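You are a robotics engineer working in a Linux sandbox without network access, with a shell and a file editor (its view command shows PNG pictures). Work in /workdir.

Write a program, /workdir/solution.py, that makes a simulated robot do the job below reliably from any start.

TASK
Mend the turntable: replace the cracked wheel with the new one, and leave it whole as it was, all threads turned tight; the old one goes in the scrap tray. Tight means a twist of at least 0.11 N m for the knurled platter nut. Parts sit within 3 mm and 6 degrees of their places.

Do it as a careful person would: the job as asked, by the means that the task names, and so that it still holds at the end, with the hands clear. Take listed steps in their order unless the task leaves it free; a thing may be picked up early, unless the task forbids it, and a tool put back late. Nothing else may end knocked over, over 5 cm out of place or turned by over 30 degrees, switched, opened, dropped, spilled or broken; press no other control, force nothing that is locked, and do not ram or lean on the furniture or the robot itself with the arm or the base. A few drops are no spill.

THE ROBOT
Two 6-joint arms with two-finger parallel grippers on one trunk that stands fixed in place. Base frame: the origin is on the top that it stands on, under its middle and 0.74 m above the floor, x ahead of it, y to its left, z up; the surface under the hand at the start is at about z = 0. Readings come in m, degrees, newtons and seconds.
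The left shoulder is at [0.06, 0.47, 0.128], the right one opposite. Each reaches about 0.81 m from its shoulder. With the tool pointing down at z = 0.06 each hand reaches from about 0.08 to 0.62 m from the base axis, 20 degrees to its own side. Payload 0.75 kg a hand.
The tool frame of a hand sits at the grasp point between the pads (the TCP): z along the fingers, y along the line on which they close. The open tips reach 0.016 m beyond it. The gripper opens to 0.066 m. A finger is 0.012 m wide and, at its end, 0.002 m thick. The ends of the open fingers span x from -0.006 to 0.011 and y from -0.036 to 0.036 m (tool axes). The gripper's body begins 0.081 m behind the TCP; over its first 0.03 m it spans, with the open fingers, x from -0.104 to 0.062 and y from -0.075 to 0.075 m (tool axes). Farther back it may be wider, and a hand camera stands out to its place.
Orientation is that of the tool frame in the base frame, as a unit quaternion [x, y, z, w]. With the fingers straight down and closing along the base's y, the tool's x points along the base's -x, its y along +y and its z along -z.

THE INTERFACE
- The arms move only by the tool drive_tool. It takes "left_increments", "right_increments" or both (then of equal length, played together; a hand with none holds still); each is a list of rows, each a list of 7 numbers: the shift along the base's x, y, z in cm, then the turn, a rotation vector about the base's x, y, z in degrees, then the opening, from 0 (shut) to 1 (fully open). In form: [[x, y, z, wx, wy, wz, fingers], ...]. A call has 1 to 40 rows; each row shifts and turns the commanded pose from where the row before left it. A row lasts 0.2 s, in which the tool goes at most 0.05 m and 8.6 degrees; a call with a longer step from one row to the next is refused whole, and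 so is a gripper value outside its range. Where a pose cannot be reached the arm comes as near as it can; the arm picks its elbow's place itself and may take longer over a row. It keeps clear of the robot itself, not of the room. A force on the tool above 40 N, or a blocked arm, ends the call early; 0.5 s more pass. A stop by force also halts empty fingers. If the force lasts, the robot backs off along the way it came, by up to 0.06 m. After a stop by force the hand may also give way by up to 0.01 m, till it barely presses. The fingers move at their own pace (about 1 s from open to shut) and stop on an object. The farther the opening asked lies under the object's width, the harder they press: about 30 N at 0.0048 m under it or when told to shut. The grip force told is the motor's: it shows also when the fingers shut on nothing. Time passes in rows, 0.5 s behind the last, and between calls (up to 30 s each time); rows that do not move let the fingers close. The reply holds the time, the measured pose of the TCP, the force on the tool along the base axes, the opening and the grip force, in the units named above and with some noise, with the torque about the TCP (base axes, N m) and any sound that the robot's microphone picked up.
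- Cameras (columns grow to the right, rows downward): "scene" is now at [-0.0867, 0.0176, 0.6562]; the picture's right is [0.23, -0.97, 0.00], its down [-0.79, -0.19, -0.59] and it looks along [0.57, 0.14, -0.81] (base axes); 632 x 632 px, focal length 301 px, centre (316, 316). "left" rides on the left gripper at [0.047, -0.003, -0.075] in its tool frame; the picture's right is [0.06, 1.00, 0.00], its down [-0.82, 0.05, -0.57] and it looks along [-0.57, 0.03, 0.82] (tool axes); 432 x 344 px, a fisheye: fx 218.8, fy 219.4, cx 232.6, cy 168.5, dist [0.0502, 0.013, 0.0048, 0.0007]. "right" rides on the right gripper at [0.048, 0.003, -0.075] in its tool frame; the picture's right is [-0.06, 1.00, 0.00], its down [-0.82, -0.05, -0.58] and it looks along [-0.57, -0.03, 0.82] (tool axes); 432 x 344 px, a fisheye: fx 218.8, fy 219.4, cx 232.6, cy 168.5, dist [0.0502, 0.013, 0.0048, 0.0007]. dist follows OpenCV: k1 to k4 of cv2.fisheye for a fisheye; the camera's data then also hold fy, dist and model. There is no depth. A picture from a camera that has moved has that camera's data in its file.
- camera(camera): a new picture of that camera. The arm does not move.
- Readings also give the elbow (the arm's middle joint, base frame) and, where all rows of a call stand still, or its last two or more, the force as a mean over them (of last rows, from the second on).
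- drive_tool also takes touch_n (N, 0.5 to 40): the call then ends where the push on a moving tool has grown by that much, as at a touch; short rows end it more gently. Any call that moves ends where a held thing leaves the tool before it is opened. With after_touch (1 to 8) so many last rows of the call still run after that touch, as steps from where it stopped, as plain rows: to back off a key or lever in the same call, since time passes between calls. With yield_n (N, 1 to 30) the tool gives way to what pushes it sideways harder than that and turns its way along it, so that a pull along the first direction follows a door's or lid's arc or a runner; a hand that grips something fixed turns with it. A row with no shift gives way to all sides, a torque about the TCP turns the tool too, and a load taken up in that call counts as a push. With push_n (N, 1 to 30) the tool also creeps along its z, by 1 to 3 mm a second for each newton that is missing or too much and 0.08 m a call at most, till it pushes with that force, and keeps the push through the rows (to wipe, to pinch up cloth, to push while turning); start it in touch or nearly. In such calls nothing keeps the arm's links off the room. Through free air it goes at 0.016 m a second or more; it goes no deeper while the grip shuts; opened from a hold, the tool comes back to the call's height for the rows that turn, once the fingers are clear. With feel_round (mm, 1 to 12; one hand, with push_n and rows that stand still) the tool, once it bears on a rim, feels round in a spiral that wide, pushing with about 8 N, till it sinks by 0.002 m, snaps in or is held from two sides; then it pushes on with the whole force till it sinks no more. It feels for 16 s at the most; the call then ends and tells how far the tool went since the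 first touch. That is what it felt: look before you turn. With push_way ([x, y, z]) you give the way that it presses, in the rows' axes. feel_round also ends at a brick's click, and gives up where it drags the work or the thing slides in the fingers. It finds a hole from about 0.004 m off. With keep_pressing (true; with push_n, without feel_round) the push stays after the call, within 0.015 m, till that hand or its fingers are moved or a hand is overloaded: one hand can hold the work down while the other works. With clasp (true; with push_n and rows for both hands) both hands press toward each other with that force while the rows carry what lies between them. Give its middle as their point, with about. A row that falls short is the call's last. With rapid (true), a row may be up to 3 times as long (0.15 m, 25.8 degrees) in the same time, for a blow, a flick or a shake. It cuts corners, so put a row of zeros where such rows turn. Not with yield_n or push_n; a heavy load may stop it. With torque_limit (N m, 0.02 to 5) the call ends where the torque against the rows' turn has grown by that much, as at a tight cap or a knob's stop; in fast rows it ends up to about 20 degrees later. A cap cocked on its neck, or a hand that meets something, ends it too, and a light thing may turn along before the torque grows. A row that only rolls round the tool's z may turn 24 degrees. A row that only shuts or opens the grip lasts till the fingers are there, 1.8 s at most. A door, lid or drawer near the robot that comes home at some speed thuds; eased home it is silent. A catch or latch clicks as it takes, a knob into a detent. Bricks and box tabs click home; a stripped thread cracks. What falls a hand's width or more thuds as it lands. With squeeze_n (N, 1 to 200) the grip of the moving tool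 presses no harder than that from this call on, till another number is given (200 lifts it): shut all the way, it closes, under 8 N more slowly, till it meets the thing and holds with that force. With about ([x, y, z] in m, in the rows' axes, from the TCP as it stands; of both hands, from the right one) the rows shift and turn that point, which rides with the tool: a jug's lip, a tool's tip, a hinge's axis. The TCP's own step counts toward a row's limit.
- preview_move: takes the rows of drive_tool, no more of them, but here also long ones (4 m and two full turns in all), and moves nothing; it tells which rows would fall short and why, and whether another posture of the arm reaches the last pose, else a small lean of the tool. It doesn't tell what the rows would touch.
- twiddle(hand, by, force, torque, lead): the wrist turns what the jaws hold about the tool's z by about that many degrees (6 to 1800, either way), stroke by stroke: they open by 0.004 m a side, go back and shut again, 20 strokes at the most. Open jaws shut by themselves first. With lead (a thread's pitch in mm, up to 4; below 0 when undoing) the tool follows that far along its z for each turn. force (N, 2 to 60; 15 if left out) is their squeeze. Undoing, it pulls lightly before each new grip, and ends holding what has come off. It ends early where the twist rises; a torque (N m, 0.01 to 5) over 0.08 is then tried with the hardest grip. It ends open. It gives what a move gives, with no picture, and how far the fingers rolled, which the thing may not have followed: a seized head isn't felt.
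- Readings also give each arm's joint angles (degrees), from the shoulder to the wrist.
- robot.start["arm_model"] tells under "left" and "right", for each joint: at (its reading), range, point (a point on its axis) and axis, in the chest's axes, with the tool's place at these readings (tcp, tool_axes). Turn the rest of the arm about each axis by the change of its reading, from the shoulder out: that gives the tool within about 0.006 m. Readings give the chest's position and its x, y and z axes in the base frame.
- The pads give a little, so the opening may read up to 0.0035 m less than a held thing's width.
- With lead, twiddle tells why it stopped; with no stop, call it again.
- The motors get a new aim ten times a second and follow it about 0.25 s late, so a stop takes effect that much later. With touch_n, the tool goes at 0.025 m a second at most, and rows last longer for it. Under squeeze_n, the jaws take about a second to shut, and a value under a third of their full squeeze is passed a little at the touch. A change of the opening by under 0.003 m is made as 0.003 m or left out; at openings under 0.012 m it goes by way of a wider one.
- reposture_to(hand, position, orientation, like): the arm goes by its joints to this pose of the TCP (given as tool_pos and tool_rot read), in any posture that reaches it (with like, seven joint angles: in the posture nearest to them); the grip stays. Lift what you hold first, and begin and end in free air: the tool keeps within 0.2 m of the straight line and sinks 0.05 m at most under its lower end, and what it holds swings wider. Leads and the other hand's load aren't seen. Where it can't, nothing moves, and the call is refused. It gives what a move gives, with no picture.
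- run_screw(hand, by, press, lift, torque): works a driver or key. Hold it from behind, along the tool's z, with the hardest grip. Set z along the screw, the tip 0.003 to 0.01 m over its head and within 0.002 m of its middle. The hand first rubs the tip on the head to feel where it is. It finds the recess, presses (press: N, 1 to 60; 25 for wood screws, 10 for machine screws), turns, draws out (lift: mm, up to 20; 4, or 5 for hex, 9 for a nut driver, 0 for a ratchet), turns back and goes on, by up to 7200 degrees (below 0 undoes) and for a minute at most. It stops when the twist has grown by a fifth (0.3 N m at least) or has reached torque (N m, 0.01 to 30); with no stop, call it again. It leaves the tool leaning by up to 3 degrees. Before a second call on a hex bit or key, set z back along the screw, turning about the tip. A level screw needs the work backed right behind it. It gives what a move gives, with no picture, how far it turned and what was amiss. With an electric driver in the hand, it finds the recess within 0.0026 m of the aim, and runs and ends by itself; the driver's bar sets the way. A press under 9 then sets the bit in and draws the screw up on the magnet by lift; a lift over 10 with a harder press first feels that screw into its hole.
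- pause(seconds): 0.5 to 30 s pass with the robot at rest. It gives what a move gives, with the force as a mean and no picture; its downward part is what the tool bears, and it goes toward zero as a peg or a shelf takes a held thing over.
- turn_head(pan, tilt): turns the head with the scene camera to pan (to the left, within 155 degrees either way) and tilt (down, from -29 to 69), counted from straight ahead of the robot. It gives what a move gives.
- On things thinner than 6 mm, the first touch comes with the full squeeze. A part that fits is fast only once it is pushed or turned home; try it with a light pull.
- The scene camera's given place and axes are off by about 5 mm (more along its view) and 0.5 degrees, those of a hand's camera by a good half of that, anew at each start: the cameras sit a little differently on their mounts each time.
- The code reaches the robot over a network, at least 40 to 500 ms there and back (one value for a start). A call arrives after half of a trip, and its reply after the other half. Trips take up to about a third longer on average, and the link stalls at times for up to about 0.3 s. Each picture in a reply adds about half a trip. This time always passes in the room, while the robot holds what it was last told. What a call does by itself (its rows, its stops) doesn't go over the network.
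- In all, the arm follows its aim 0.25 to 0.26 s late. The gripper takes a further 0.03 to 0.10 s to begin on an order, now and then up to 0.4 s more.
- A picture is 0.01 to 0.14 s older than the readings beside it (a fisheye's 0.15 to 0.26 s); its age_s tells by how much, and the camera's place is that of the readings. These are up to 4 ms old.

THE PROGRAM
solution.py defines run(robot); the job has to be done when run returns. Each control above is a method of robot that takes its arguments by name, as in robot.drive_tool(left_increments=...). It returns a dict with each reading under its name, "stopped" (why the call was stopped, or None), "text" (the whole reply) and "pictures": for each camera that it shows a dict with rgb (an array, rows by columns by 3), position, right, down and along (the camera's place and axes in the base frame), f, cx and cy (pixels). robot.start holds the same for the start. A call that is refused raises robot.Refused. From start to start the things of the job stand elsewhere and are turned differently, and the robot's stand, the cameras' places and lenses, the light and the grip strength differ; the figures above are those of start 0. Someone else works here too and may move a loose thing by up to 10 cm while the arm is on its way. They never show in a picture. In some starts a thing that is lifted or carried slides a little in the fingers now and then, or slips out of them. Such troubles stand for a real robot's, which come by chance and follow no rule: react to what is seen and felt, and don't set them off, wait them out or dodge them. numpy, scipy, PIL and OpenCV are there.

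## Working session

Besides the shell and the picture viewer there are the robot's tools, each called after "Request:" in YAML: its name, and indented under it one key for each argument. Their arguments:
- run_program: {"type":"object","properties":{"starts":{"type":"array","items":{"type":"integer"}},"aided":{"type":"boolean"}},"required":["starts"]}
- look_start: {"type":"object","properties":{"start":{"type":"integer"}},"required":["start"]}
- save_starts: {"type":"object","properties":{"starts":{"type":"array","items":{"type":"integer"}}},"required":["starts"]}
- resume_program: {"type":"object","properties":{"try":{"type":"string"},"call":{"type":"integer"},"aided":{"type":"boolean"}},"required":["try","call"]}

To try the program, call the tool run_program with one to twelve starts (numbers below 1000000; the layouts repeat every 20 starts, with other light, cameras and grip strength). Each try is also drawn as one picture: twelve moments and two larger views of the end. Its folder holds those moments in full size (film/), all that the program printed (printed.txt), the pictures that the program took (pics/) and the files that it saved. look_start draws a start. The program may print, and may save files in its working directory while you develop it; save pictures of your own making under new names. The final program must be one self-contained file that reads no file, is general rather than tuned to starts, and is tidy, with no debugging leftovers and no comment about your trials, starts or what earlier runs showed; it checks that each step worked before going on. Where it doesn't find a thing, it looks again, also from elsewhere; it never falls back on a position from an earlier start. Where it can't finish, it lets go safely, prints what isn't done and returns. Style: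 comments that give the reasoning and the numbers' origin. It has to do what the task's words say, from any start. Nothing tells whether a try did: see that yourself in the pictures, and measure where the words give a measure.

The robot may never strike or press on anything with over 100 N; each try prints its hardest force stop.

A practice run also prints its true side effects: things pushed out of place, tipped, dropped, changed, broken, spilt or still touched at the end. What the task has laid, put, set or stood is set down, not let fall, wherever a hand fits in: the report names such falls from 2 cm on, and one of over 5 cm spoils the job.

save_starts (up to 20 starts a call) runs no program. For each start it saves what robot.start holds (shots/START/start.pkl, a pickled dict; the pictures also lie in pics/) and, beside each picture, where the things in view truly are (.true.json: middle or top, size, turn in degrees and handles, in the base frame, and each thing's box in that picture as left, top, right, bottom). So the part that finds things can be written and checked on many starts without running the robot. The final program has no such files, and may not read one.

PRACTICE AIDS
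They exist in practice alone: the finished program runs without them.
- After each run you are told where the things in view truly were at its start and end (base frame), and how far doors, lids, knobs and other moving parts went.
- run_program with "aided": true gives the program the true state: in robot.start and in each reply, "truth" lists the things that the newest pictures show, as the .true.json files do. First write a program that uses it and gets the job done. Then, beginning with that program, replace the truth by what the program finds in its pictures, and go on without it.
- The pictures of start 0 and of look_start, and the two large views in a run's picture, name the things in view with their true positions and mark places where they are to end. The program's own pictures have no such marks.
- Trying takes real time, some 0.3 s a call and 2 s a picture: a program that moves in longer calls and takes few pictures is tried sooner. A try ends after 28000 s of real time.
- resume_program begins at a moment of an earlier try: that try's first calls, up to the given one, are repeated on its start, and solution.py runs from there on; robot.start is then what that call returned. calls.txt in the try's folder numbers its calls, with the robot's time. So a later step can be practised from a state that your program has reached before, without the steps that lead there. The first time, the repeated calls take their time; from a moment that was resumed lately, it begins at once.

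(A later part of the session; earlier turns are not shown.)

```bash
cd /workdir && cat src/a_head.py src/b_vision.py
```

```text
"""Mend the turntable: change its cracked drive wheel for the new one.

The service sheet stacks the parts as wheel, yellow cap, platter, knurled nut. The left hand takes
them off and puts them back. The right hand holds the case down while the cap is pulled, and passes
the wheels to and from the places that the left cannot reach.

The arms' readings are off by millimetres and degrees, so each grasp and fit is aimed by the hand's
own camera: outlines of known size are fitted to the edges in the picture.

Lengths are in metres, angles in degrees, and a pose is a 4 x 4 matrix.
"""
from collections import namedtuple
from copy import deepcopy
from dataclasses import dataclass

import cv2
import numpy as np
from scipy import ndimage
from scipy.optimize import nnls
from scipy.spatial.transform import Rotation

MM = 0.001
UP = np.array([0.0, 0.0, 1.0])


class Trouble(Exception):
    """A step did not work out."""


# ---------------------------------------------------------------------------------------- geometry

def norm(v):
    return np.linalg.norm(v, axis=-1)


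def unit(v):
    return v / (norm(v)[..., None] + 1e-12)


def wrap(angle):
    return (angle + 180) % 360 - 180


def heading(v):
    return np.degrees(np.arctan2(v[1], v[0]))


def toward(angle):
    return np.array([np.cos(np.radians(angle)), np.sin(np.radians(angle)), 0.0])


def at_height(point, z):
    return np.array([point[0], point[1], z])


def turn(vector):
    return Rotation.from_rotvec(vector, degrees=True).as_matrix()


def turn_vector(matrix):
    return Rotation.from_matrix(matrix).as_rotvec(degrees=True)


def pose(position=(0, 0, 0), axes=np.eye(3)):
    matrix = np.eye(4)
    matrix[:3, :3], matrix[:3, 3] = axes, position
    return matrix


def inverse(matrix):
    return np.linalg.inv(matrix)


def place(matrix, points):
    """Points of a frame, in the frame that its pose is given in."""
    return np.asarray(points) @ matrix[:3, :3].T + matrix[:3, 3]


def pointing(yaw, pitch=0.0):
    """Tool axes with the fingers down, then swung out by pitch toward the heading yaw."""
    return turn(yaw * UP) @ turn([0, 180 - pitch, 0])


# ------------------------------------------------------------------------------ pictures and edges

# Each camera's gains are set so that the bare table has this colour. The colour tests below hold
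# for pictures balanced in that way.
TABLE_COLOUR = np.array([190.0, 167.0, 132.0])


def ratios(colour):
    """Green as the brightness, red over green, blue over green."""
    green = colour[..., 1] + 1.0
    return green, colour[..., 0] / green, colour[..., 2] / green


def is_red(colour):
    _, red, _ = ratios(colour)
    return (red > 1.4) & (colour[..., 0] > 45)


def is_pale(colour):
    green, red, blue = ratios(colour)
    return (green > 80) & (red < 1.25) & (blue > 0.66)


def is_table(colour):
    green, red, blue = ratios(colour)
    return (green > 105) & (green < 215) & (abs(red - 1.135) < 0.065) & (abs(blue - 0.785) < 0.065)


def is_dark(colour):
    return colour.max(-1) < 70


def is_dim(colour):
    """The black tyre from afar, where it blurs with the brass and the table beside it."""
    return colour[..., 1] < 108


def is_mat(colour):
    green, red, blue = ratios(colour)
    return (green > 22) & (green < 105) & (red < 1.2) & (blue > 0.8)


def is_gold(colour):
    """Brass, or the cap's yellow."""
    green, red, blue = ratios(colour)
    return (green > 40) & (blue < 0.58) & (red > 0.95) & (red < 1.7)


def is_brown(colour):
    green, red, blue = ratios(colour)
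    return (green > 25) & (green < 115) & (red > 1.22) & (red < 1.9) & (blue > 0.58)


def is_grey(colour):
    green, red, blue = ratios(colour)
    return (green > 65) & (red < 1.12) & (blue > 0.87)


def is_not(test):
    return lambda colour: ~test(colour)


# Tests for an edge take the colours just inside and just outside it. Those that compare the two
# hold in shadows too.

def between(inner, outer=None):
    outer = outer or is_not(inner)
    return lambda inside, outside: inner(inside) & outer(outside)


def is_darker(inside, outside):
    return (inside.max(-1) < 0.7 * outside.max(-1)) & (inside[..., 1] < 110)


def is_bluer(inside, outside):
    """Steel against the cream deck: blue over green is about 0.95 against 0.83."""
    return (ratios(inside)[2] > ratios(outside)[2] + 0.05) & is_pale(outside) & (inside[..., 1] > 50)


class Picture:
    """A colour-balanced picture, with its lens and the pose of its camera."""

    def __init__(self, data, gains=1.0):
        self.rgb = (data["rgb"] * gains).astype(np.float32)
        self.focal = np.array([data["f"], data.get("fy", data["f"])])
        self.centre = np.array([data["cx"], data["cy"]])
        self.fisheye = data.get("dist")
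        axes = np.array([data["right"], data["down"], data["along"]], float).T
        self.camera = pose(data["position"], Rotation.from_matrix(axes).as_matrix())
        self.clear = np.ones(self.rgb.shape[:2], np.float32)  # 0 where the view is covered

    def bulge(self, angle):
        return 1 + sum(k * angle ** (2 * i + 2) for i, k in enumerate(self.fisheye))

    def pixels(self, points, camera):
        """Where points show to a camera whose pose is given in the points' frame."""
        seen = (points - camera[:3, 3]) @ camera[:3, :3]
        if self.fisheye is None:
            return seen[..., :2] / np.maximum(seen[..., 2:], MM) * self.focal + self.centre
        angle = np.minimum(np.arctan2(norm(seen[..., :2]), seen[..., 2]), 1.6)
        return unit(seen[..., :2]) * (angle * self.bulge(angle))[..., None] * self.focal + self.centre

    def cover(self, pixels):
        """Mark a polygon as hiding what lies behind it."""
        border = [np.round(pixels).astype(np.int32)]
        cv2.fillPoly(self.clear, border, 0)
        cv2.polylines(self.clear, border, True, 0, 3)

    def sample(self, pixels, image=None):
        image = self.rgb if image is None else image
        return cv2.remap(image, pixels.astype(np.float32), None, cv2.INTER_LINEAR)

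    def from_above(self, points):
        """The colours at a grid of points of the base frame, and which of them are in view."""
        pixels = self.pixels(points, self.camera)
        return self.sample(pixels), self.sample(pixels, self.clear) > 0.99


def grid(low, high, z, step):
    x, y = np.meshgrid(np.arange(low[0], high[0], step), np.arange(low[1], high[1], step), indexing="ij")
    return np.stack([x, y, np.full_like(x, z)], -1)


def colour_gains(picture):
    """Gains that balance a picture in which most of the work area's bright part is bare table."""
    colours, seen = picture.from_above(grid((0.1, -0.55), (0.55, 0.6), 0.0, 0.005))
    colours = colours[seen]
    bright = colours[:, 1] > 0.6 * np.percentile(colours[:, 1], 80)
    return TABLE_COLOUR / np.median(colours[bright], axis=0)


# Points on an edge, with the edge's direction, the way out of the thing, and the edge's test.
Outline = namedtuple("Outline", "points along outward test")


def line(start, end, outward, count, test):
    points = np.linspace(start, end, count)
    along = np.tile(unit(points[-1] - points[0]), (count, 1))
    return Outline(points, along, np.tile(outward, (count, 1)), test)


def rim(centre, radius, test, eye=None, foot=None):
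    """A level circle; or, with eye and foot, the outline of a cylinder that reaches down to foot.

    A cylinder shows its top's edge on the far side and its foot's edge on the near side.
    """
    angles = np.linspace(0, 2 * np.pi, int(np.clip(radius / 0.3 / MM, 36, 120)), endpoint=False)
    outward = np.stack([np.cos(angles), np.sin(angles), 0 * angles], -1)
    points = np.asarray(centre) + radius * outward
    if foot is not None:
        points[np.sum(outward * (eye - points), axis=1) > 0, 2] = foot
    return Outline(points, np.cross(UP, outward), outward, test)


def find_edges(picture, camera, outline, reach):
    """Search up to reach pixels across an outline for the sharpest change between its colours.

    Returns the points that were found, their pixels, the edge's normals there, and how many points
    were in view.
    """
    expected = picture.pixels(outline.points, camera)
    along = unit(picture.pixels(outline.points + 0.1 * MM * outline.along, camera) - expected)
    normal = along[:, ::-1] * [1, -1]
    outward = picture.pixels(outline.points + 0.1 * MM * outline.outward, camera) - expected
    normal *= np.sign(np.sum(normal * outward, axis=1))[:, None]

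    # Half-pixel steps; the colours are judged 2 pixels to either side, clear of the edge's blur.
    side = 4
    steps = np.arange(-2 * reach - side, 2 * reach + side + 1) / 2
    across = expected[:, None] + steps[None, :, None] * normal[:, None]
    colours = np.mean([picture.sample(across + k * along[:, None]) for k in (-1, 0, 1)], axis=0)
    clear = picture.sample(across, picture.clear) > 0.99
    slope = norm(ndimage.gaussian_filter1d(colours, 1.4, axis=1, order=1))
    before, here, after = (slope[:, side + k:len(steps) - side + k] for k in (-1, 0, 1))
    score = here * ((here >= before) & (here >= after) & clear[:, :-2 * side] & clear[:, 2 * side:]
                    & outline.test(colours[:, :-2 * side], colours[:, 2 * side:]))
    best = np.arange(len(expected)), score.argmax(axis=1)
    peak = 0.5 * (before - after)[best] / np.minimum((before - 2 * here + after)[best], -1e-6)
    pixels = expected + (steps[best[1] + side] + peak / 2)[:, None] * normal
    found = score[best] > 4  # grain stays under 2 grey levels a step
    return outline.points[found], pixels[found], normal[found], int(clear[:, len(steps) // 2].sum())


# The camera's pose in the thing's frame; how many points lie on edges; their share of those in view.
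Fit = namedtuple("Fit", "camera points share")


def fit_outlines(views, camera, spread, reaches, pivot=(0, 0, 0)):
    """Shift and turn a thing until its outlines lie on the edges in one or more pictures.

    views: pairs of a picture and a function that gives the outlines for the eye's position.
    camera: the first guess of the camera's pose in the thing's frame.
    spread: how far off that guess may be, in shifts along and turns about the axes at the pivot.
    reaches: the narrowing widths of the search, in pixels.
    """
    spread = np.asarray(spread, float)

    def moved(x):
        axes = turn(x[3:] * spread[3:])
        return pose(pivot - axes @ pivot + x[:3] * spread[:3], axes) @ camera

    def misses(x):
        guess = moved(x)
        return np.concatenate([np.sum((picture.pixels(points, guess) - pixels) * normals, axis=1)
                               for picture, points, pixels, normals in edges])

    x = np.zeros(6)
    for reach in reaches:
        edges, in_view, guess = [], 0, moved(x)
        for picture, outlines in views:
            *found, counts = zip(*(find_edges(picture, guess, o, reach) for o in outlines(guess[:3, 3])))
            edges.append((picture, *map(np.concatenate, found)))
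            in_view += sum(counts)
        for scale in (reach / 2, reach / 4, reach / 6):
            miss = misses(x)
            slopes = np.stack([(misses(x + step) - miss) / 1e-3 for step in 1e-3 * np.eye(6)], -1)
            # Cauchy weights drop stray edges. Neighbours err alike, so each counts as if good to 0.6 px.
            weighted = slopes.T / (max(scale, 0.6) ** 2 * (1 + (miss / scale) ** 2))
            x = x - np.linalg.solve(weighted @ slopes + np.eye(6), weighted @ miss + x)
    good = int(np.sum(abs(misses(x)) < 0.8))
    return Fit(moved(x), good, good / max(in_view, 1))
```

```bash
cd /workdir && cat src/c_things.py
```

```text
# -------------------------------------------------------------------------------------- the things

# The turntable's sizes are measured from close pictures of it. The case's frame has its origin on
# the table under the case's middle, and x toward the tone arm.
CASE_HALF = np.array([0.130, 0.100])
DECK_HALF = np.array([0.122, 0.0917])
DECK_Z = 0.058
TONE_ARM_X, TONE_ARM_Z = 0.089, 0.091  # where the tone arm's strip of the deck begins, and its top
SPINDLE_TIP_Z = 0.114
SPINDLE, PIN = np.array([-0.0264, 0.0001, 0.0]), np.array([-0.0637, -0.0471, 0.0])
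MOTOR, MOTOR_RADIUS = np.array([-0.0720, -0.0258, DECK_Z]), 0.00885  # the black ring round its shaft
COLLAR, COLLAR_RADIUS = np.array([-0.0269, 0.0003, 0.0791]), 0.0089  # the step on which the platter rests
MAT_RADIUS, MAT_Z, HUB_RADIUS = 0.0815, 0.024, 0.019  # in the platter's frame
PITCH, THREAD_TURNS = 0.001, 6  # of the nut's thread
TRAY_HALF, TRAY_FLOOR_Z, TRAY_RIM_Z = np.array([0.060, 0.045]), 0.004, 0.022


@dataclass(eq=False)
class Part:
    """One of the round parts. Its frame has its origin under its middle."""

    name: str
    radius: float
    height: float
    seat: np.ndarray  # its place in the case's frame
    depth: float  # how far it slides down its pin to get there
    width: float  # what the fingers span on it
    tips: float  # how far above its underside the fingertips take it
    bands: list  # rings of colour seen from above: inner radius, outer radius and test
    outlines: object  # gives its edges for a position of the eye


def on_axis(z):
    return np.array([0.0, 0.0, z])


def nut_outlines(eye):
    # Rounded edges pull each outline in a little from the part's full size.
    return [rim(on_axis(0.0138), 0.0113, between(is_gold), eye, 0.0)]


def cap_outlines(eye):
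    return [rim(on_axis(0.0087), 0.00675, between(is_gold), eye, 0.0)]


def platter_outlines(eye):
    return [rim(on_axis(MAT_Z), MAT_RADIUS, between(is_mat, is_pale)),
            rim(on_axis(0.043), HUB_RADIUS, between(is_pale, is_mat), eye, MAT_Z - MM)]


def wheel_outlines(is_disc):
    def disc_edge(inside, outside):
        return is_disc(inside) & is_darker(outside, inside)

    return lambda eye: [rim(on_axis(0.0068), 0.020, is_darker, eye, 0.0002), rim(on_axis(0.0071), 0.0157, disc_edge)]


NUT = Part("nut", 0.012, 0.014, SPINDLE + on_axis(0.1056), 0.0085, 0.024, 0.0045,
           [(0, 0.009, is_gold), (0.017, 0.022, is_not(is_gold))], nut_outlines)
PLATTER = Part("platter", 0.086, 0.043, SPINDLE + on_axis(0.062), 0.052, 0.038, 0.029,
               [(0.035, 0.070, is_mat), (0, 0.018, is_not(is_dark)), (0.095, 0.11, is_not(is_mat))],
               platter_outlines)
CAP = Part("cap", 0.007, 0.010, PIN + on_axis(0.069), 0.006, 0.014, 0.0025,
           [(0, 0.005, is_gold), (0.011, 0.015, is_not(is_gold))], cap_outlines)
OLD_WHEEL = Part("cracked wheel", 0.020, 0.008, PIN + on_axis(0.061), 0.014, 0.040, 0.002,
                 [(0.008, 0.013, is_grey), (0.0165, 0.0195, is_dim), (0.025, 0.03, is_not(is_brown))],
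                 wheel_outlines(is_not(is_gold)))
NEW_WHEEL = Part("new wheel", 0.020, 0.008, OLD_WHEEL.seat, 0.014, 0.040, 0.002,
                 [(0.004, 0.012, is_gold), (0.0165, 0.0195, is_dim), (0.025, 0.03, is_pale)],
                 wheel_outlines(is_gold))


def rectangle(half, z, test):
    """A level rectangle's sides, short of its rounded corners, with a point every 3 mm."""
    outlines = []
    for k, outward in enumerate(([1, 0, 0], [0, 1, 0], [-1, 0, 0], [0, -1, 0])):
        middle, reach = np.array(outward) * half[k % 2] + on_axis(z), half[1 - k % 2] - 0.012
        along = reach * np.cross(UP, outward)
        outlines.append(line(middle - along, middle + along, outward, int(2 * reach / 0.003), test))
    return outlines


def deck_outlines(eye):
    return rectangle(DECK_HALF, DECK_Z, between(is_pale, is_red))


def case_outlines(top):
    """The deck's edge, the seated part on top if there is one, and what shows with the platter off."""
    def outlines(eye):
        found = deck_outlines(eye)
        if top is not None:
            found += [o._replace(points=o.points + top.seat) for o in top.outlines(eye - top.seat)]
        if top is not PLATTER:
            found += [rim(MOTOR, MOTOR_RADIUS, between(is_dark, is_pale)), rim(COLLAR, COLLAR_RADIUS, is_bluer)]
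        return found

    return outlines


def tray_outlines(eye):
    return rectangle(TRAY_HALF, TRAY_RIM_Z, between(is_red))


# ------------------------------------------------------------------------------ finding the things

WORK_LOW, WORK_HIGH = np.array([-0.05, -0.60]), np.array([0.70, 0.75])  # a little beyond the arms' reach


def mean_under(kernel, values, seen):
    """The mean of the values in view under a kernel; it counts less if over half is out of view."""
    kernel = kernel.astype(np.float32) / kernel.sum()
    total, share = (cv2.filter2D(v.astype(np.float32), -1, kernel, borderType=cv2.BORDER_CONSTANT)
                    for v in (values * seen, seen))
    return total / np.maximum(share, 0.5)


def find_case(picture, before=None):
    """The case's pose from a picture of the scene, or None.

    The red rim looks the same turned half round: the pose before tells which end is which, or else
    the platter does.
    """
    step = 0.003
    points = grid(WORK_LOW, WORK_HIGH, DECK_Z, step)
    colours, seen = picture.from_above(points)
    redness = np.clip(ratios(colours)[1] - 1.2, 0, 0.4) * (colours[..., 0] > 45)
    patch = grid((-55 * step,) * 2, (55.5 * step,) * 2, 0.0, step)
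    best, case = 0.0, None
    for yaw in range(0, 180, 3):
        beyond = (abs(patch @ turn(yaw * UP))[..., :2] - DECK_HALF).max(-1)
        score = (mean_under((beyond > 0) & (beyond < 0.008), redness, seen)
                 - mean_under((beyond > -0.016) & (beyond < -0.004), redness, seen))
        if score.max() > best:
            best = score.max()
            case = pose(at_height(points.reshape(-1, 3)[score.argmax()], 0), turn(yaw * UP))
    if best < 0.1:  # a rim that is all in view scores about 0.3
        return None
    ends = [case, case @ pose(axes=turn(180 * UP))]
    if before is None:
        mat = rim(PLATTER.seat + on_axis(MAT_Z), 0.065, None).points[None]
        case = max(ends, key=lambda end: is_mat(picture.from_above(place(end, mat))[0]).sum())
    else:
        case = max(ends, key=lambda end: end[:3, 0] @ before[:3, 0])
    fit = fit_outlines([(picture, deck_outlines)], inverse(case) @ picture.camera,
                       (0.01, 0.01, 1e-5, 0.01, 0.01, 3), (4, 2))
    return upright(picture.camera @ inverse(fit.camera)) if fit.points >= 60 else None


def upright(thing):
    return pose(at_height(thing[:3, 3], 0), turn(heading(thing[:3, 0]) * UP))


def beyond_box(points, thing, half):
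    """How far points lie outside a thing's rectangular footprint; below 0 inside."""
    over = abs(place(inverse(thing), points)[..., :2]) - half
    return norm(np.maximum(over, 0)) + np.minimum(over.max(-1), 0)


def behind_case(points, eye, case):
    """Which of the points the case hides from an eye."""
    hidden = np.zeros(points.shape[:-1], bool)
    for z in (0.0, 0.03, 0.06, 0.09):
        on_way = points + (eye - points) * np.maximum(z - points[..., 2:], 0) / (eye[2] - points[..., 2:])
        hidden |= beyond_box(on_way, case, CASE_HALF - (0.02 if z > DECK_Z + 0.01 else 0)) < 0.008
    return hidden


def find_tray(picture, case):
    """The tray's pose: a red patch of its size that is not part of the case. Or None."""
    step = 0.002
    points = grid(WORK_LOW, WORK_HIGH, TRAY_RIM_Z, step)
    colours, seen = picture.from_above(points)
    red = is_red(colours) & (ratios(colours)[1] > 1.8) & seen & ~behind_case(points, picture.camera[:3, 3], case)
    labels, count = ndimage.label(ndimage.binary_opening(red, iterations=2))
    for label in range(1, count + 1):
        patch = points[labels == label][:, :2].astype(np.float32)
        middle, sides, yaw = cv2.minAreaRect(patch)
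        # The near wall shows below the rim and adds up to 2 cm.
        if len(patch) * step ** 2 > 0.005 and np.all(abs(np.sort(sides)[::-1] - 2 * TRAY_HALF - 0.005) < 0.022):
            return pose(at_height(middle, 0), turn((yaw + 90 * (sides[1] > sides[0])) * UP))
    return None


def candidates(picture, part, z, low, high, step):
    """Places at height z where a part seems to stand, each with its score from 0.45 to 1."""
    points = grid(low, high, z + min(part.height * 0.7, MAT_Z), step)
    colours, seen = picture.from_above(points)
    size = int(np.ceil(max(outer for _, outer, _ in part.bands) / step))
    radii = norm(grid((-size,) * 2, (size + 1,) * 2, 0, 1)) * step
    score = np.min([mean_under((radii >= inner) & (radii <= outer), test(colours), seen)
                    for inner, outer, test in part.bands], axis=0)
    labels, count = ndimage.label(score > 0.45)
    patches = (labels == label for label in range(1, count + 1))
    return [(at_height(np.average(points[patch], 0, score[patch] - 0.45), z), score[patch].max())
            for patch in patches]


def fit_part(picture, part, guess, spread, reaches=(6, 4, 2, 2)):
    """A part's pose, fitted from a guess in the frame of the picture's camera pose. Or None."""
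    fit = fit_outlines([(picture, part.outlines)], inverse(guess) @ picture.camera, spread, reaches,
                       on_axis(part.height / 2))
    return picture.camera @ inverse(fit.camera) if fit.share > 0.55 and fit.points >= 14 else None
```

```bash
cd /workdir && cat src/d_arm.py
```

```text
# ---------------------------------------------------------------------------------------- the arms

FULL_OPENING = 0.066
TIPS = 0.016  # how far the fingertips reach beyond the tool's point
STILL = np.zeros(6)

# One finger's outline as the hand's camera sees it, in tool axes with y counted from the pad: the
# pad's edge, the tip and the back. Each has its two ends, the way out and a number of points.
FINGER_EDGES = [((-0.0040, 0.0005, 0.011), (-0.0241, 0.0060, -0.043), (0, -1, 0), 30),
                ((-0.0014, 0.0, 0.016), (0.0051, 0.0, 0.016), (0, 0, 1), 5),
                ((0.0084, 0.0037, 0.012), (0.0151, 0.0190, -0.023), (1, 0, 0), 20)]
FINGER_COVER = MM * np.array([(-32, 8, -60), (-24, 6, -43), (-3, 0, 16), (8, 0, 16), (8, 2, 16),
                              (15, 19, -23), (24, 24, -28), (26, 60, -40), (0, 90, -70)])


def on_fingers(points, width):
    """A finger's points on both fingers at an opening."""
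    return [(np.asarray(points) + [0, width / 2, 0]) * [1, side, 1] for side in (1, -1)]


def finger_outlines(width):
    outlines = [line(*ends, way, count, between(is_dark))
                for start, end, outward, count in FINGER_EDGES
                for ends, way in zip(on_fingers([start, end], width), on_fingers(outward, 0))]
    return lambda eye: outlines


class Chain:
    """An arm's six joints, from the model that the robot gives."""

    JOINTS = [0, 1, 3, 4, 5, 6]  # the model's third joint is fixed

    def __init__(self, model, chest):
        self.rest = np.array(model["at"])[self.JOINTS]
        self.points = np.array(model["point"])[self.JOINTS] + chest
        self.axes = unit(np.array(model["axis"])[self.JOINTS])
        tool_axes = Rotation.from_matrix(np.transpose(model["tool_axes"])).as_matrix()
        self.tool = pose(np.array(model["tcp"]) + chest, tool_axes)

    def forward(self, angles):
        """The tool's pose, and its shift and turn for a degree of each joint."""
        links = [np.eye(4)]
        for point, spin in zip(self.points, turn(self.axes * (angles - self.rest)[:, None])):
            links.append(links[-1] @ pose(point - spin @ point, spin))
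        tool = links[-1] @ self.tool
        axes = np.array([link[:3, :3] @ axis for link, axis in zip(links, self.axes)])
        levers = tool[:3, 3] - [place(link, point) for link, point in zip(links, self.points)]
        return tool, np.hstack([np.radians(np.cross(axes, levers)), axes]).T

    def solve(self, target, angles):
        """The joint angles near the given ones that put the tool at a pose."""
        for _ in range(30):
            tool, rates = self.forward(angles)
            step = np.linalg.solve(rates, difference(target, tool))
            angles = angles + step / max(1, abs(step).max() / 15)
            if abs(step).max() < 0.02:
                return angles
        raise Trouble("a pose is out of the arm's reach")


def difference(target, tool):
    """The shift and the turn, about the base's axes, from one pose to another."""
    return np.r_[target[:3, 3] - tool[:3, 3], turn_vector(target[:3, :3] @ tool[:3, :3].T)]


class Stopped(Trouble):
    """The robot ended a move early."""


class Hand:
    """One arm with its gripper and camera.

    Its joints stick, and their gears have play. Both are taken up by ending every approach with
    each joint turning the same way; a pose then repeats within a millimetre.
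    """

    FRICTION = np.array([0.15, 0.6, 0.35, 0.25, 0.22, 0.1])  # how far each joint trails its aim
    STIFFNESS = np.array([2.6, 3.5, 3.5, 0.9, 0.9, 0.06])  # N m for a degree
    # The ways that shoulder, elbow and wrist turn as the tool sinks; the two joints that swing it
    # sideways work against each other.
    INWARD = np.array([1, 1, 1, -1, -1, 0])
    LEAD = 1.8  # degrees of run-up, more than the gears' play
    STRETCH = 0.595  # shoulder to wrist, with the elbow still bent by 22 degrees
    WRIST = 0.200  # wrist to tool
    EASY_REACH = 0.56  # with the fingers straight down and the arm not yet near its full stretch

    def __init__(self, robot, side):
        self.robot, self.side = robot, side
        self.chain = Chain(robot.start["arm_model"][side], np.array(robot.start["chest position"]))
        self.shoulder = self.chain.points[1]
        # True joint angles less the readings: about a degree at shoulder and elbow, more at the wrist.
        self.offsets = np.zeros(6)
        self.doubt = np.diag(np.square([0.01, 0.5, 0.5, 2.5, 2.0, 2.5]))
        self.shift = np.zeros(3)  # the error in position that the offsets left at the last look
        self.way = np.ones(6)  # the way each joint last turned
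        self.opening, self.lean = 1.0, 0.0
        self.sounds = ""  # what the microphone has picked up during this hand's moves
        self.gains = self.mount = None
        self.held = self.hold = None  # the part in the fingers, and its pose in the tool's frame
        self.read(robot.start)
        self.aim = self.as_read  # the robot's commanded pose
        self.yaw = heading(-self.tool[:3, 0])
        self.settle()

    def read(self, reply):
        self.reply = reply
        self.sounds += reply.get("heard", "")
        self.width = reply[self.side + "_grip_width"]
        self.force = np.array(reply[self.side + "_force"])
        self.torque = np.array(reply[self.side + "_torque"])
        self.as_read = pose(reply[self.side + "_tool_pos"],
                            Rotation.from_quat(reply[self.side + "_tool_rot"]).as_matrix())
        # The tool's pose is read more finely than the joint angles are.
        self.angles = self.chain.solve(self.as_read, np.array(reply[self.side + "_joint angles"])[Chain.JOINTS])

    def settle(self):
        """Take the arm's place as its goal: what the aim lies beyond that and the friction is sag."""
        self.goal = self.angles
        self.sag = self.chain.solve(self.aim, self.angles) - self.angles - self.way * self.FRICTION

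    def tool_at(self, angles):
        return pose(self.shift) @ self.chain.forward(angles + self.offsets)[0]

    def angles_for(self, tool, near):
        return self.chain.solve(pose(-self.shift) @ tool, near + self.offsets) - self.offsets

    @property
    def tool(self):
        """Where the tool truly is, as far as that is known."""
        return self.tool_at(self.angles)

    @property
    def position(self):
        return self.tool[:3, 3]

    @property
    def roll(self):
        """The wrist's angle, anticlockwise from above."""
        return self.angles[5] * np.sign(self.chain.forward(self.angles)[1][5, 5])

    def azimuth(self, position):
        return heading(position - self.shoulder)

    def reach(self, position):
        return norm((position - self.shoulder)[..., :2])

    def lean_for(self, position):
        """How far the fingers must swing out, away from the shoulder, to reach a position."""
        out = position - self.shoulder
        for lean in np.arange(0, 60, 0.25):
            back = self.WRIST * np.array([np.sin(np.radians(lean)), -np.cos(np.radians(lean))])
            if norm([norm(out[:2]), out[2]] - back) <= self.STRETCH:
                return lean
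        return 90.0

    def stance(self, position, yaw, lean=0.0):
        swing = max(lean, self.lean_for(position)) * np.cross(toward(self.azimuth(position)), UP)
        return pose(position, turn(swing) @ pointing(yaw))

    # ---- seeing

    def calibrate(self):
        """Find the camera's true place on the hand from the outlines of the fingers."""
        views = []
        for width in (0.026, 0.046, FULL_OPENING):
            self.open(width)
            data = self.robot.camera(camera=self.side)["pictures"][self.side]
            self.gains = colour_gains(Picture(data))
            views.append((Picture(data, self.gains), finger_outlines(self.width)))
        given = inverse(self.as_read) @ views[-1][0].camera
        fit = fit_outlines(views, given, (0.003,) * 3 + (0.4,) * 3, (28, 14, 8, 4, 2, 2), given[:3, 3])
        if fit.share < 0.5:
            raise Trouble(f"the {self.side} camera does not show the fingers clearly")
        self.mount = fit.camera

    def look(self):
        picture = Picture(self.robot.camera(camera=self.side)["pictures"][self.side], self.gains)
        picture.camera = self.tool @ self.mount
        for corners in on_fingers(FINGER_COVER, self.width):
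            border = np.linspace(corners, np.roll(corners, -1, axis=0), 6, axis=1).reshape(-1, 3)
            picture.cover(picture.pixels(border, self.mount))
        return picture

    def learn(self, seen):
        """Correct the joint offsets by the tool's height and axes as seen against the case.

        It is a Kalman step. Gear play leaves 2 mm and 0.3 degrees of tilt that offsets cannot
        explain, and the case's heading is known within a degree.
        """
        tool, rates = self.chain.forward(self.angles + self.offsets)
        miss, rates = difference(seen, tool)[2:], rates[2:]
        self.doubt = self.doubt + np.diag(np.square([0, 0.03, 0.03, 0.15, 0.15, 0.5]))
        noise = np.diag(np.square([0.002, 0.3, 0.3, 1.0]))
        gain = self.doubt @ rates.T @ np.linalg.inv(rates @ self.doubt @ rates.T + noise)
        self.offsets = self.offsets + gain @ miss
        self.doubt = self.doubt - gain @ rates @ self.doubt

    # ---- moving

    def play(self, rows, **options):
        """Send rows of shifts and turns, and keep track of the aim. Returns why it stopped, or None."""
        for first in range(0, len(rows), 40):
            batch = np.array(rows[first:first + 40], float)
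            increments = [[*row, self.opening] for row in (batch * [100, 100, 100, 1, 1, 1]).tolist()]
            self.read(self.robot.drive_tool(**{self.side + "_increments": increments}, **options))
            if self.reply["stopped"]:
                self.aim = self.as_read
                self.settle()
                return self.reply["stopped"]
            for row in batch:
                self.aim = pose(self.aim[:3, 3] + row[:3], turn(row[3:]) @ self.aim[:3, :3])
        return None

    def anchor(self):
        """Make the aim exactly known: at the start and after a stop it is so only within a degree."""
        self.read(self.robot.reposture_to(hand=self.side, position=self.aim[:3, 3].tolist(),
                                          orientation=Rotation.from_matrix(self.aim[:3, :3]).as_quat().tolist(),
                                          like=self.reply[self.side + "_joint angles"]))
        self.settle()

    def drive(self, path, still=1, touching=False):
        """Run through joint angles, one row each, aiming ahead of each joint by its friction.

        In free air what the arm falls short by is sag. When touching, it is the strain that
        presses, and the next move starts by taking it off.
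        """
        aim, rows = self.aim, []
        for angles in path:
            ahead = (angles - self.goal) * self.way
            self.way = np.where(ahead < -0.25, -self.way, self.way)
            self.goal = np.where((ahead > 0) | (ahead < -0.25), angles, self.goal)
            before, aim = aim, self.chain.forward(self.goal + self.way * self.FRICTION + self.sag)[0]
            step = difference(aim, before)
            count = int(max(norm(step[:3]) / 0.048, norm(step[3:]) / 8.4)) + 1
            rows += [step / count] * count
        stopped = self.play(rows + [STILL] * still)
        if stopped:
            raise Stopped(stopped)
        if not touching:
            self.settle()

    def path(self, *stops, speed=0.15):
        """Joint angles along straight lines through stops of position, yaw and lean, eased at each."""
        angles, path = self.goal, []
        here = self.tool_at(angles)[:3, 3]
        roll, lean = wrap(self.yaw - self.azimuth(here)), self.lean
        for position, self.yaw, self.lean in stops:
            # The wrist's roll is counted from the arm's own heading, so it never passes its end stops.
            new_roll = wrap(self.yaw - self.azimuth(position))
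            swing = abs(new_roll - roll) + abs(self.lean - lean) + abs(wrap(self.azimuth(position) - self.azimuth(here)))
            count = int(1.5 * max(norm(position - here) / (0.2 * speed), swing / 8)) + 2
            for t in np.linspace(0, 1, count + 1)[1:]:
                t = t * t * (3 - 2 * t)
                point = here + t * (position - here)
                yaw = self.azimuth(point) + roll + t * (new_roll - roll)
                angles = self.angles_for(self.stance(point, yaw, lean + t * (self.lean - lean)), angles)
                path.append(angles)
            here, roll, lean = position, new_roll, self.lean
        return path

    def go(self, *stops, speed=0.15):
        self.drive(self.path(*stops, speed=speed))

    def rise(self, height, speed=0.05):
        self.go((self.position + height * UP, self.yaw, self.lean), speed=speed)

    def arrive(self, *stops, speed=0.15):
        """Go through stops, to the last by a run-up from 2 cm above, which takes up friction and play."""
        position, yaw, lean = stops[-1]
        for way in (stops[:-1], ()):
            path = self.path(*way, (position + 0.02 * UP, yaw, lean), speed=speed)
            angles = self.angles_for(self.stance(position, yaw, lean), path[-1])
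            # It stops a little short, so that what is left can be done without turning a joint back.
            self.drive(path + [angles - self.INWARD * short for short in (self.LEAD + 0.4, 1.3, 0.7, 0.4)])
            # If that would end too low, the run-up is made again: the sag here is known by now.
            if self.tool_at(self.step_toward(position))[2, 3] > position[2] - 0.003:
                break
        self.creep(position)

    def step_toward(self, position):
        """The joint angles that come nearest to a position without turning any joint back."""
        wanted = self.angles_for(self.stance(position, self.yaw, self.lean), self.goal) - self.goal
        # A millimetre sideways counts as much as 2 mm of height or 2.5 degrees of tilt.
        rates = self.chain.forward(self.goal)[1][:5] * np.array([1000, 1000, 500, 0.4, 0.4])[:, None]
        return self.goal + self.INWARD * nnls(rates * self.INWARD, rates @ wanted)[0]

    def creep(self, position, within=0.0012):
        """Make the last small or downward way to a position, by the readings, at 3 cm a second.

        Steps sideways cost height; they are cut short 1.5 mm under the position.
        """
        for _ in range(5):
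            miss, angles = position - self.position, self.step_toward(position)
            drop = self.position[2] - self.tool_at(angles)[2, 3]
            angles = self.goal + (angles - self.goal) * np.clip((0.0015 - miss[2]) / max(drop, 1e-6), 0, 1)
            if (norm(miss[:2]) < within and miss[2] > -0.001) or abs(angles - self.goal).max() < 0.04:
                return
            self.drive(np.linspace(self.goal, angles, int(norm(miss) / 0.006) + 2)[1:], touching=True)
            if self.force[2] > 12:  # friction alone reads up to 6 N
                raise Trouble(f"the {self.side} hand has met something on its way down")
            self.settle()

    def press(self, position, force=5.0, step=0.002):
        """Sink toward a position in steps. Returns whether something pushed back with that force."""
        free = np.clip(self.force[2], 0, 5)  # the friction shows as a push from below
        for z in np.arange(self.tool_at(self.goal)[2, 3] - step, position[2] - step, -step):
            if self.lean:
                angles = self.angles_for(self.stance(at_height(position, z), self.yaw, self.lean), self.goal)
            else:
                angles = self.step_toward(at_height(position, z))
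            self.drive([angles], touching=True)
            if self.force[2] - free > force:
                return True
        self.settle()
        return False

    def strain(self, force):
        """Bring the force's reading up to 8 N nearer to a push straight down (below 0: a pull).

        The arm is far stiffer along its length than across, so each joint is given its share of the torque.
        """
        missing, before = force * UP - self.force, self.angles
        missing *= min(0.7, 8 / norm(missing))
        torques = -missing @ np.degrees(self.chain.forward(before)[1][:3])
        aim = self.chain.forward(self.chain.solve(self.aim, before) + torques / self.STIFFNESS)[0]
        stopped = self.play([difference(aim, self.aim) / 2] * 2 + [STILL] * 2)
        if stopped:
            raise Stopped(stopped)
        self.way = np.where(abs(self.angles - before) > 0.15, np.sign(self.angles - before), self.way)

    def bear_down(self, force):
        """Press down with a force; the friction adds 4 N to its reading."""
        for _ in range(10):
            if self.force[2] > force + 4:
                return
            self.strain(force + 6)
        raise Trouble(f"the {self.side} hand finds nothing to press on")

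    def pull(self, force):
        """Pull up with a force at most. Returns whether the hand came free; it then rises 12 mm."""
        start = self.position
        for _ in range(12):
            self.strain(-force - 7)
            if self.position[2] > start[2] + 0.005:
                self.settle()
                self.go((start + 0.012 * UP, self.yaw, self.lean), speed=0.03)
                return True
            if self.force[2] < -force - 5:  # going up, the friction reads as 5 N
                break
        self.relax()
        return False

    def feel(self, width, force):
        """Let the robot feel round for the hole in a spiral, and push what it holds down it."""
        self.play([STILL] * 2, push_n=force, feel_round=width / MM)
        self.aim = self.as_read
        self.settle()

    def twiddle(self, angle, torque):
        """Let the robot screw down what lies between the fingers, in short strokes. Returns why it stopped."""
        self.read(self.robot.twiddle(hand=self.side, by=angle, torque=torque, lead=PITCH / MM))
        self.aim, self.opening = self.as_read, self.width / FULL_OPENING
        self.settle()
        return self.reply["stopped"] or ""

    def relax(self):
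        """Take the strain off: the aim goes to the middle of each joint's friction."""
        aim = self.chain.forward(self.angles + self.sag)[0]
        self.play([difference(aim, self.aim) / 3] * 3)
        self.goal = self.angles

    def roll_to(self, angle, step=24.0, **options):
        """Turn the wrist alone: about the aim's own axis no other joint moves."""
        by = angle - self.roll
        count = int(abs(by) / step) + 1
        stopped = self.play([np.r_[0, 0, 0, -self.aim[:3, 2] * by / count]] * count, **options)
        self.goal = np.r_[self.goal[:5], self.angles[5]]
        self.yaw = heading(-self.tool[:3, 0])
        return stopped

    def open(self, width, **options):
        self.opening = float(min(width / FULL_OPENING, 1.0))
        self.play([STILL], **options)
```

```bash
cd /workdir && cat src/e_bench.py
```

```text
# ---------------------------------------------------------------------------------- what is where

MAP_STEP = 0.005
# The hand's bulk from the robot's description, in tool axes: the camera, the corners of the rail,
# and the box on the far side, which grows wider farther back.
HAND_BODY = MM * np.array([(62, 0, -68), (30, 75, -81), (30, -75, -81), (-30, 75, -81), (-30, -75, -81),
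                           (-104, 25, -85), (-104, -25, -85), (-135, 25, -130), (-135, -25, -130)])
FINGER_FLANK = MM * np.array([(-3, 2, 16), (8, 2, 16), (15, 19, -23), (-17, 19, -23), (24, 40, -50), (-26, 40, -50)])
ROOM = 0.016  # the fingers open by this much more than a part is wide


class Bench:
    """The case, the tray and the parts on the table, and the room between them."""

    def __init__(self, picture, case):
        """Map the bare table and what stands tall, from a picture of the scene."""
        self.case, self.tray = case, find_tray(picture, case)
        self.seated = [OLD_WHEEL, CAP, PLATTER, NUT]
        self.loose = {}  # where the parts stand that are neither seated, held nor lost
        points = grid(WORK_LOW, WORK_HIGH, 0.0, MAP_STEP)
        colours, seen = picture.from_above(points)
        taken = ndimage.binary_opening(~(is_table(colours) & seen), np.ones((2, 2)))
        hidden = behind_case(points, picture.camera[:3, 3], case)
        self.bare = ndimage.distance_transform_edt(np.pad(~(taken | hidden), 1))[1:-1, 1:-1] * MAP_STEP
        if self.tray is not None:
            taken &= beyond_box(points, self.tray, TRAY_HALF) > 0.03
        # What the case hides is taken to be like the nearest place in view.
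        taken = taken[tuple(ndimage.distance_transform_edt(hidden, return_indices=True)[1])]
        taken = ndimage.binary_closing(taken, iterations=2)
        # Whatever else is wider than a wheel is the leaflet, the robot or the table's end.
        tall = ndimage.binary_opening(taken, np.ones((11, 11))) & (beyond_box(points, case, CASE_HALF) > 0.02)
        self.tall = ndimage.distance_transform_edt(~tall) * MAP_STEP

    @staticmethod
    def on_map(values, points):
        cells = (np.atleast_2d(points)[..., :2] - WORK_LOW) / MAP_STEP
        return ndimage.map_coordinates(values, np.moveaxis(cells, -1, 0), order=1, mode="nearest")

    def seat(self, part):
        return place(self.case, part.seat)

    def spot(self, part):
        """Where a part stands, or None."""
        return self.seat(part) if part in self.seated else self.loose.get(part)

    def forget(self, part):
        self.loose.pop(part, None)
        self.seated = [other for other in self.seated if other is not part]

    def level(self, point, part):
        """The height of what would carry a part at a point."""
        platter = self.spot(PLATTER)
        if part is not PLATTER and platter is not None and norm((point - platter)[:2]) < PLATTER.radius:
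            return platter[2] + MAT_Z
        if beyond_box(point, self.case, CASE_HALF) < 0:
            return DECK_Z
        return TRAY_FLOOR_Z if self.tray is not None and beyond_box(point, self.tray, TRAY_HALF) < 0 else 0.0

    def hints(self, picture, part, low, high, step):
        """Places on the table, the deck or the platter where a picture seems to show a part, with their scores."""
        platter, eye, found = self.spot(PLATTER), picture.camera[:3, 3], []
        for z in [0.0, DECK_Z] + ([] if platter is None else [platter[2] + MAT_Z]):
            for spot, score in candidates(picture, part, z, low, high, step):
                level = self.level(spot, part)
                # The leaflet has drawings of the parts.
                if abs(level - z) < 0.005 and self.on_map(self.tall, spot)[0] > 0.01 and (
                        z > 0 or not behind_case(spot + 0.02 * UP, eye, self.case)):
                    found.append((at_height(spot, level), score))
        return found

    def obstacles(self, points, but=None):
        """For each low thing on the table, the points' level distance from it and its top's height."""
        strip = (CASE_HALF[0] - 0.015 - TONE_ARM_X) / 2
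        tone_arm = self.case @ pose([TONE_ARM_X + strip, 0, 0])
        things = [(beyond_box(points, self.case, CASE_HALF), DECK_Z),
                  (beyond_box(points, tone_arm, [strip, DECK_HALF[1]]), TONE_ARM_Z)]
        posts = [(self.seat(PLATTER), 0.005, SPINDLE_TIP_Z), (self.seat(PLATTER), COLLAR_RADIUS, COLLAR[2]),
                 (place(self.case, MOTOR), 0.003, CAP.seat[2])]
        if self.tray is not None:
            things.append((abs(beyond_box(points, self.tray, TRAY_HALF)), TRAY_RIM_Z))
        for part in (NUT, PLATTER, CAP, OLD_WHEEL, NEW_WHEEL):
            spot = self.spot(part)
            if spot is not None and part is not but:
                posts += [(spot, part.width / 2, spot[2] + part.height),
                          (spot, part.radius, spot[2] + min(part.height, MAT_Z))]
        return things + [(norm((points - spot)[..., :2]) - radius, top) for spot, radius, top in posts]

    def free_spot(self, part, hands, near):
        """A bare place on the table or the deck for a part, in easy reach of the hands and with room for them."""
        points = grid(WORK_LOW, WORK_HIGH, 0.0, MAP_STEP)
        on_deck = beyond_box(points, self.case, DECK_HALF) < -part.radius - 0.015
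        points[on_deck, 2] = DECK_Z
        lack = np.maximum(part.radius + 0.02 - self.bare, part.radius + 0.09 - self.tall)
        lack[on_deck] = 0.08 - norm((points - self.seat(CAP))[on_deck, :2])  # the work at the pin needs room
        for distance, top in self.obstacles(points, but=part):
            # The fingers widen by about half of their height.
            need = part.radius + 0.025 + 0.5 * (top - points[..., 2])
            lack = np.maximum(lack, np.where(top > points[..., 2], need - distance, 0))
        if self.tray is not None:
            lack[beyond_box(points, self.tray, TRAY_HALF) < 0] = 1
        cost = norm((points - near)[..., :2]) + 10 * np.maximum(lack, 0)
        cost += 3 * np.maximum(0.14 - points[..., 0], 0)  # what slips near the table's edge may roll off
        for hand in hands:
            reach = hand.reach(points)
            cost += np.interp(reach, [0, 0.24, 0.50, hand.EASY_REACH - 0.01, 1], [2.4, 0, 0, 0.1, 5])
        return points.reshape(-1, 3)[cost.argmin()]

    def best_yaw(self, hand, part, position):
        """The yaw that leaves the hand most room round a part, with the wrist rolled least."""
        bulk = np.concatenate([HAND_BODY] + on_fingers(FINGER_FLANK, part.width + ROOM))
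        lean = hand.lean_for(position)

        def merit(roll):
            points = place(hand.stance(position, hand.azimuth(position) + roll), bulk)
            gaps = [np.maximum(distance, points[:, 2] - top) for distance, top in self.obstacles(points, but=part)
                    if top > position[2] - TIPS]
            # The leaflet leans back by a third of its height; its foot is mapped within 2 cm.
            gap = np.min(gaps + [self.on_map(self.tall, points) + np.minimum(points[:, 2] / 3 - 0.04, 0)])
            uneven = part.width * np.sin(np.radians(lean)) * abs(np.sin(np.radians(roll)))
            return min(gap, 0.02) - 2 * uneven - abs(roll) * 2e-5

        return hand.azimuth(position) + max(range(-150, 151, 10), key=merit)
```

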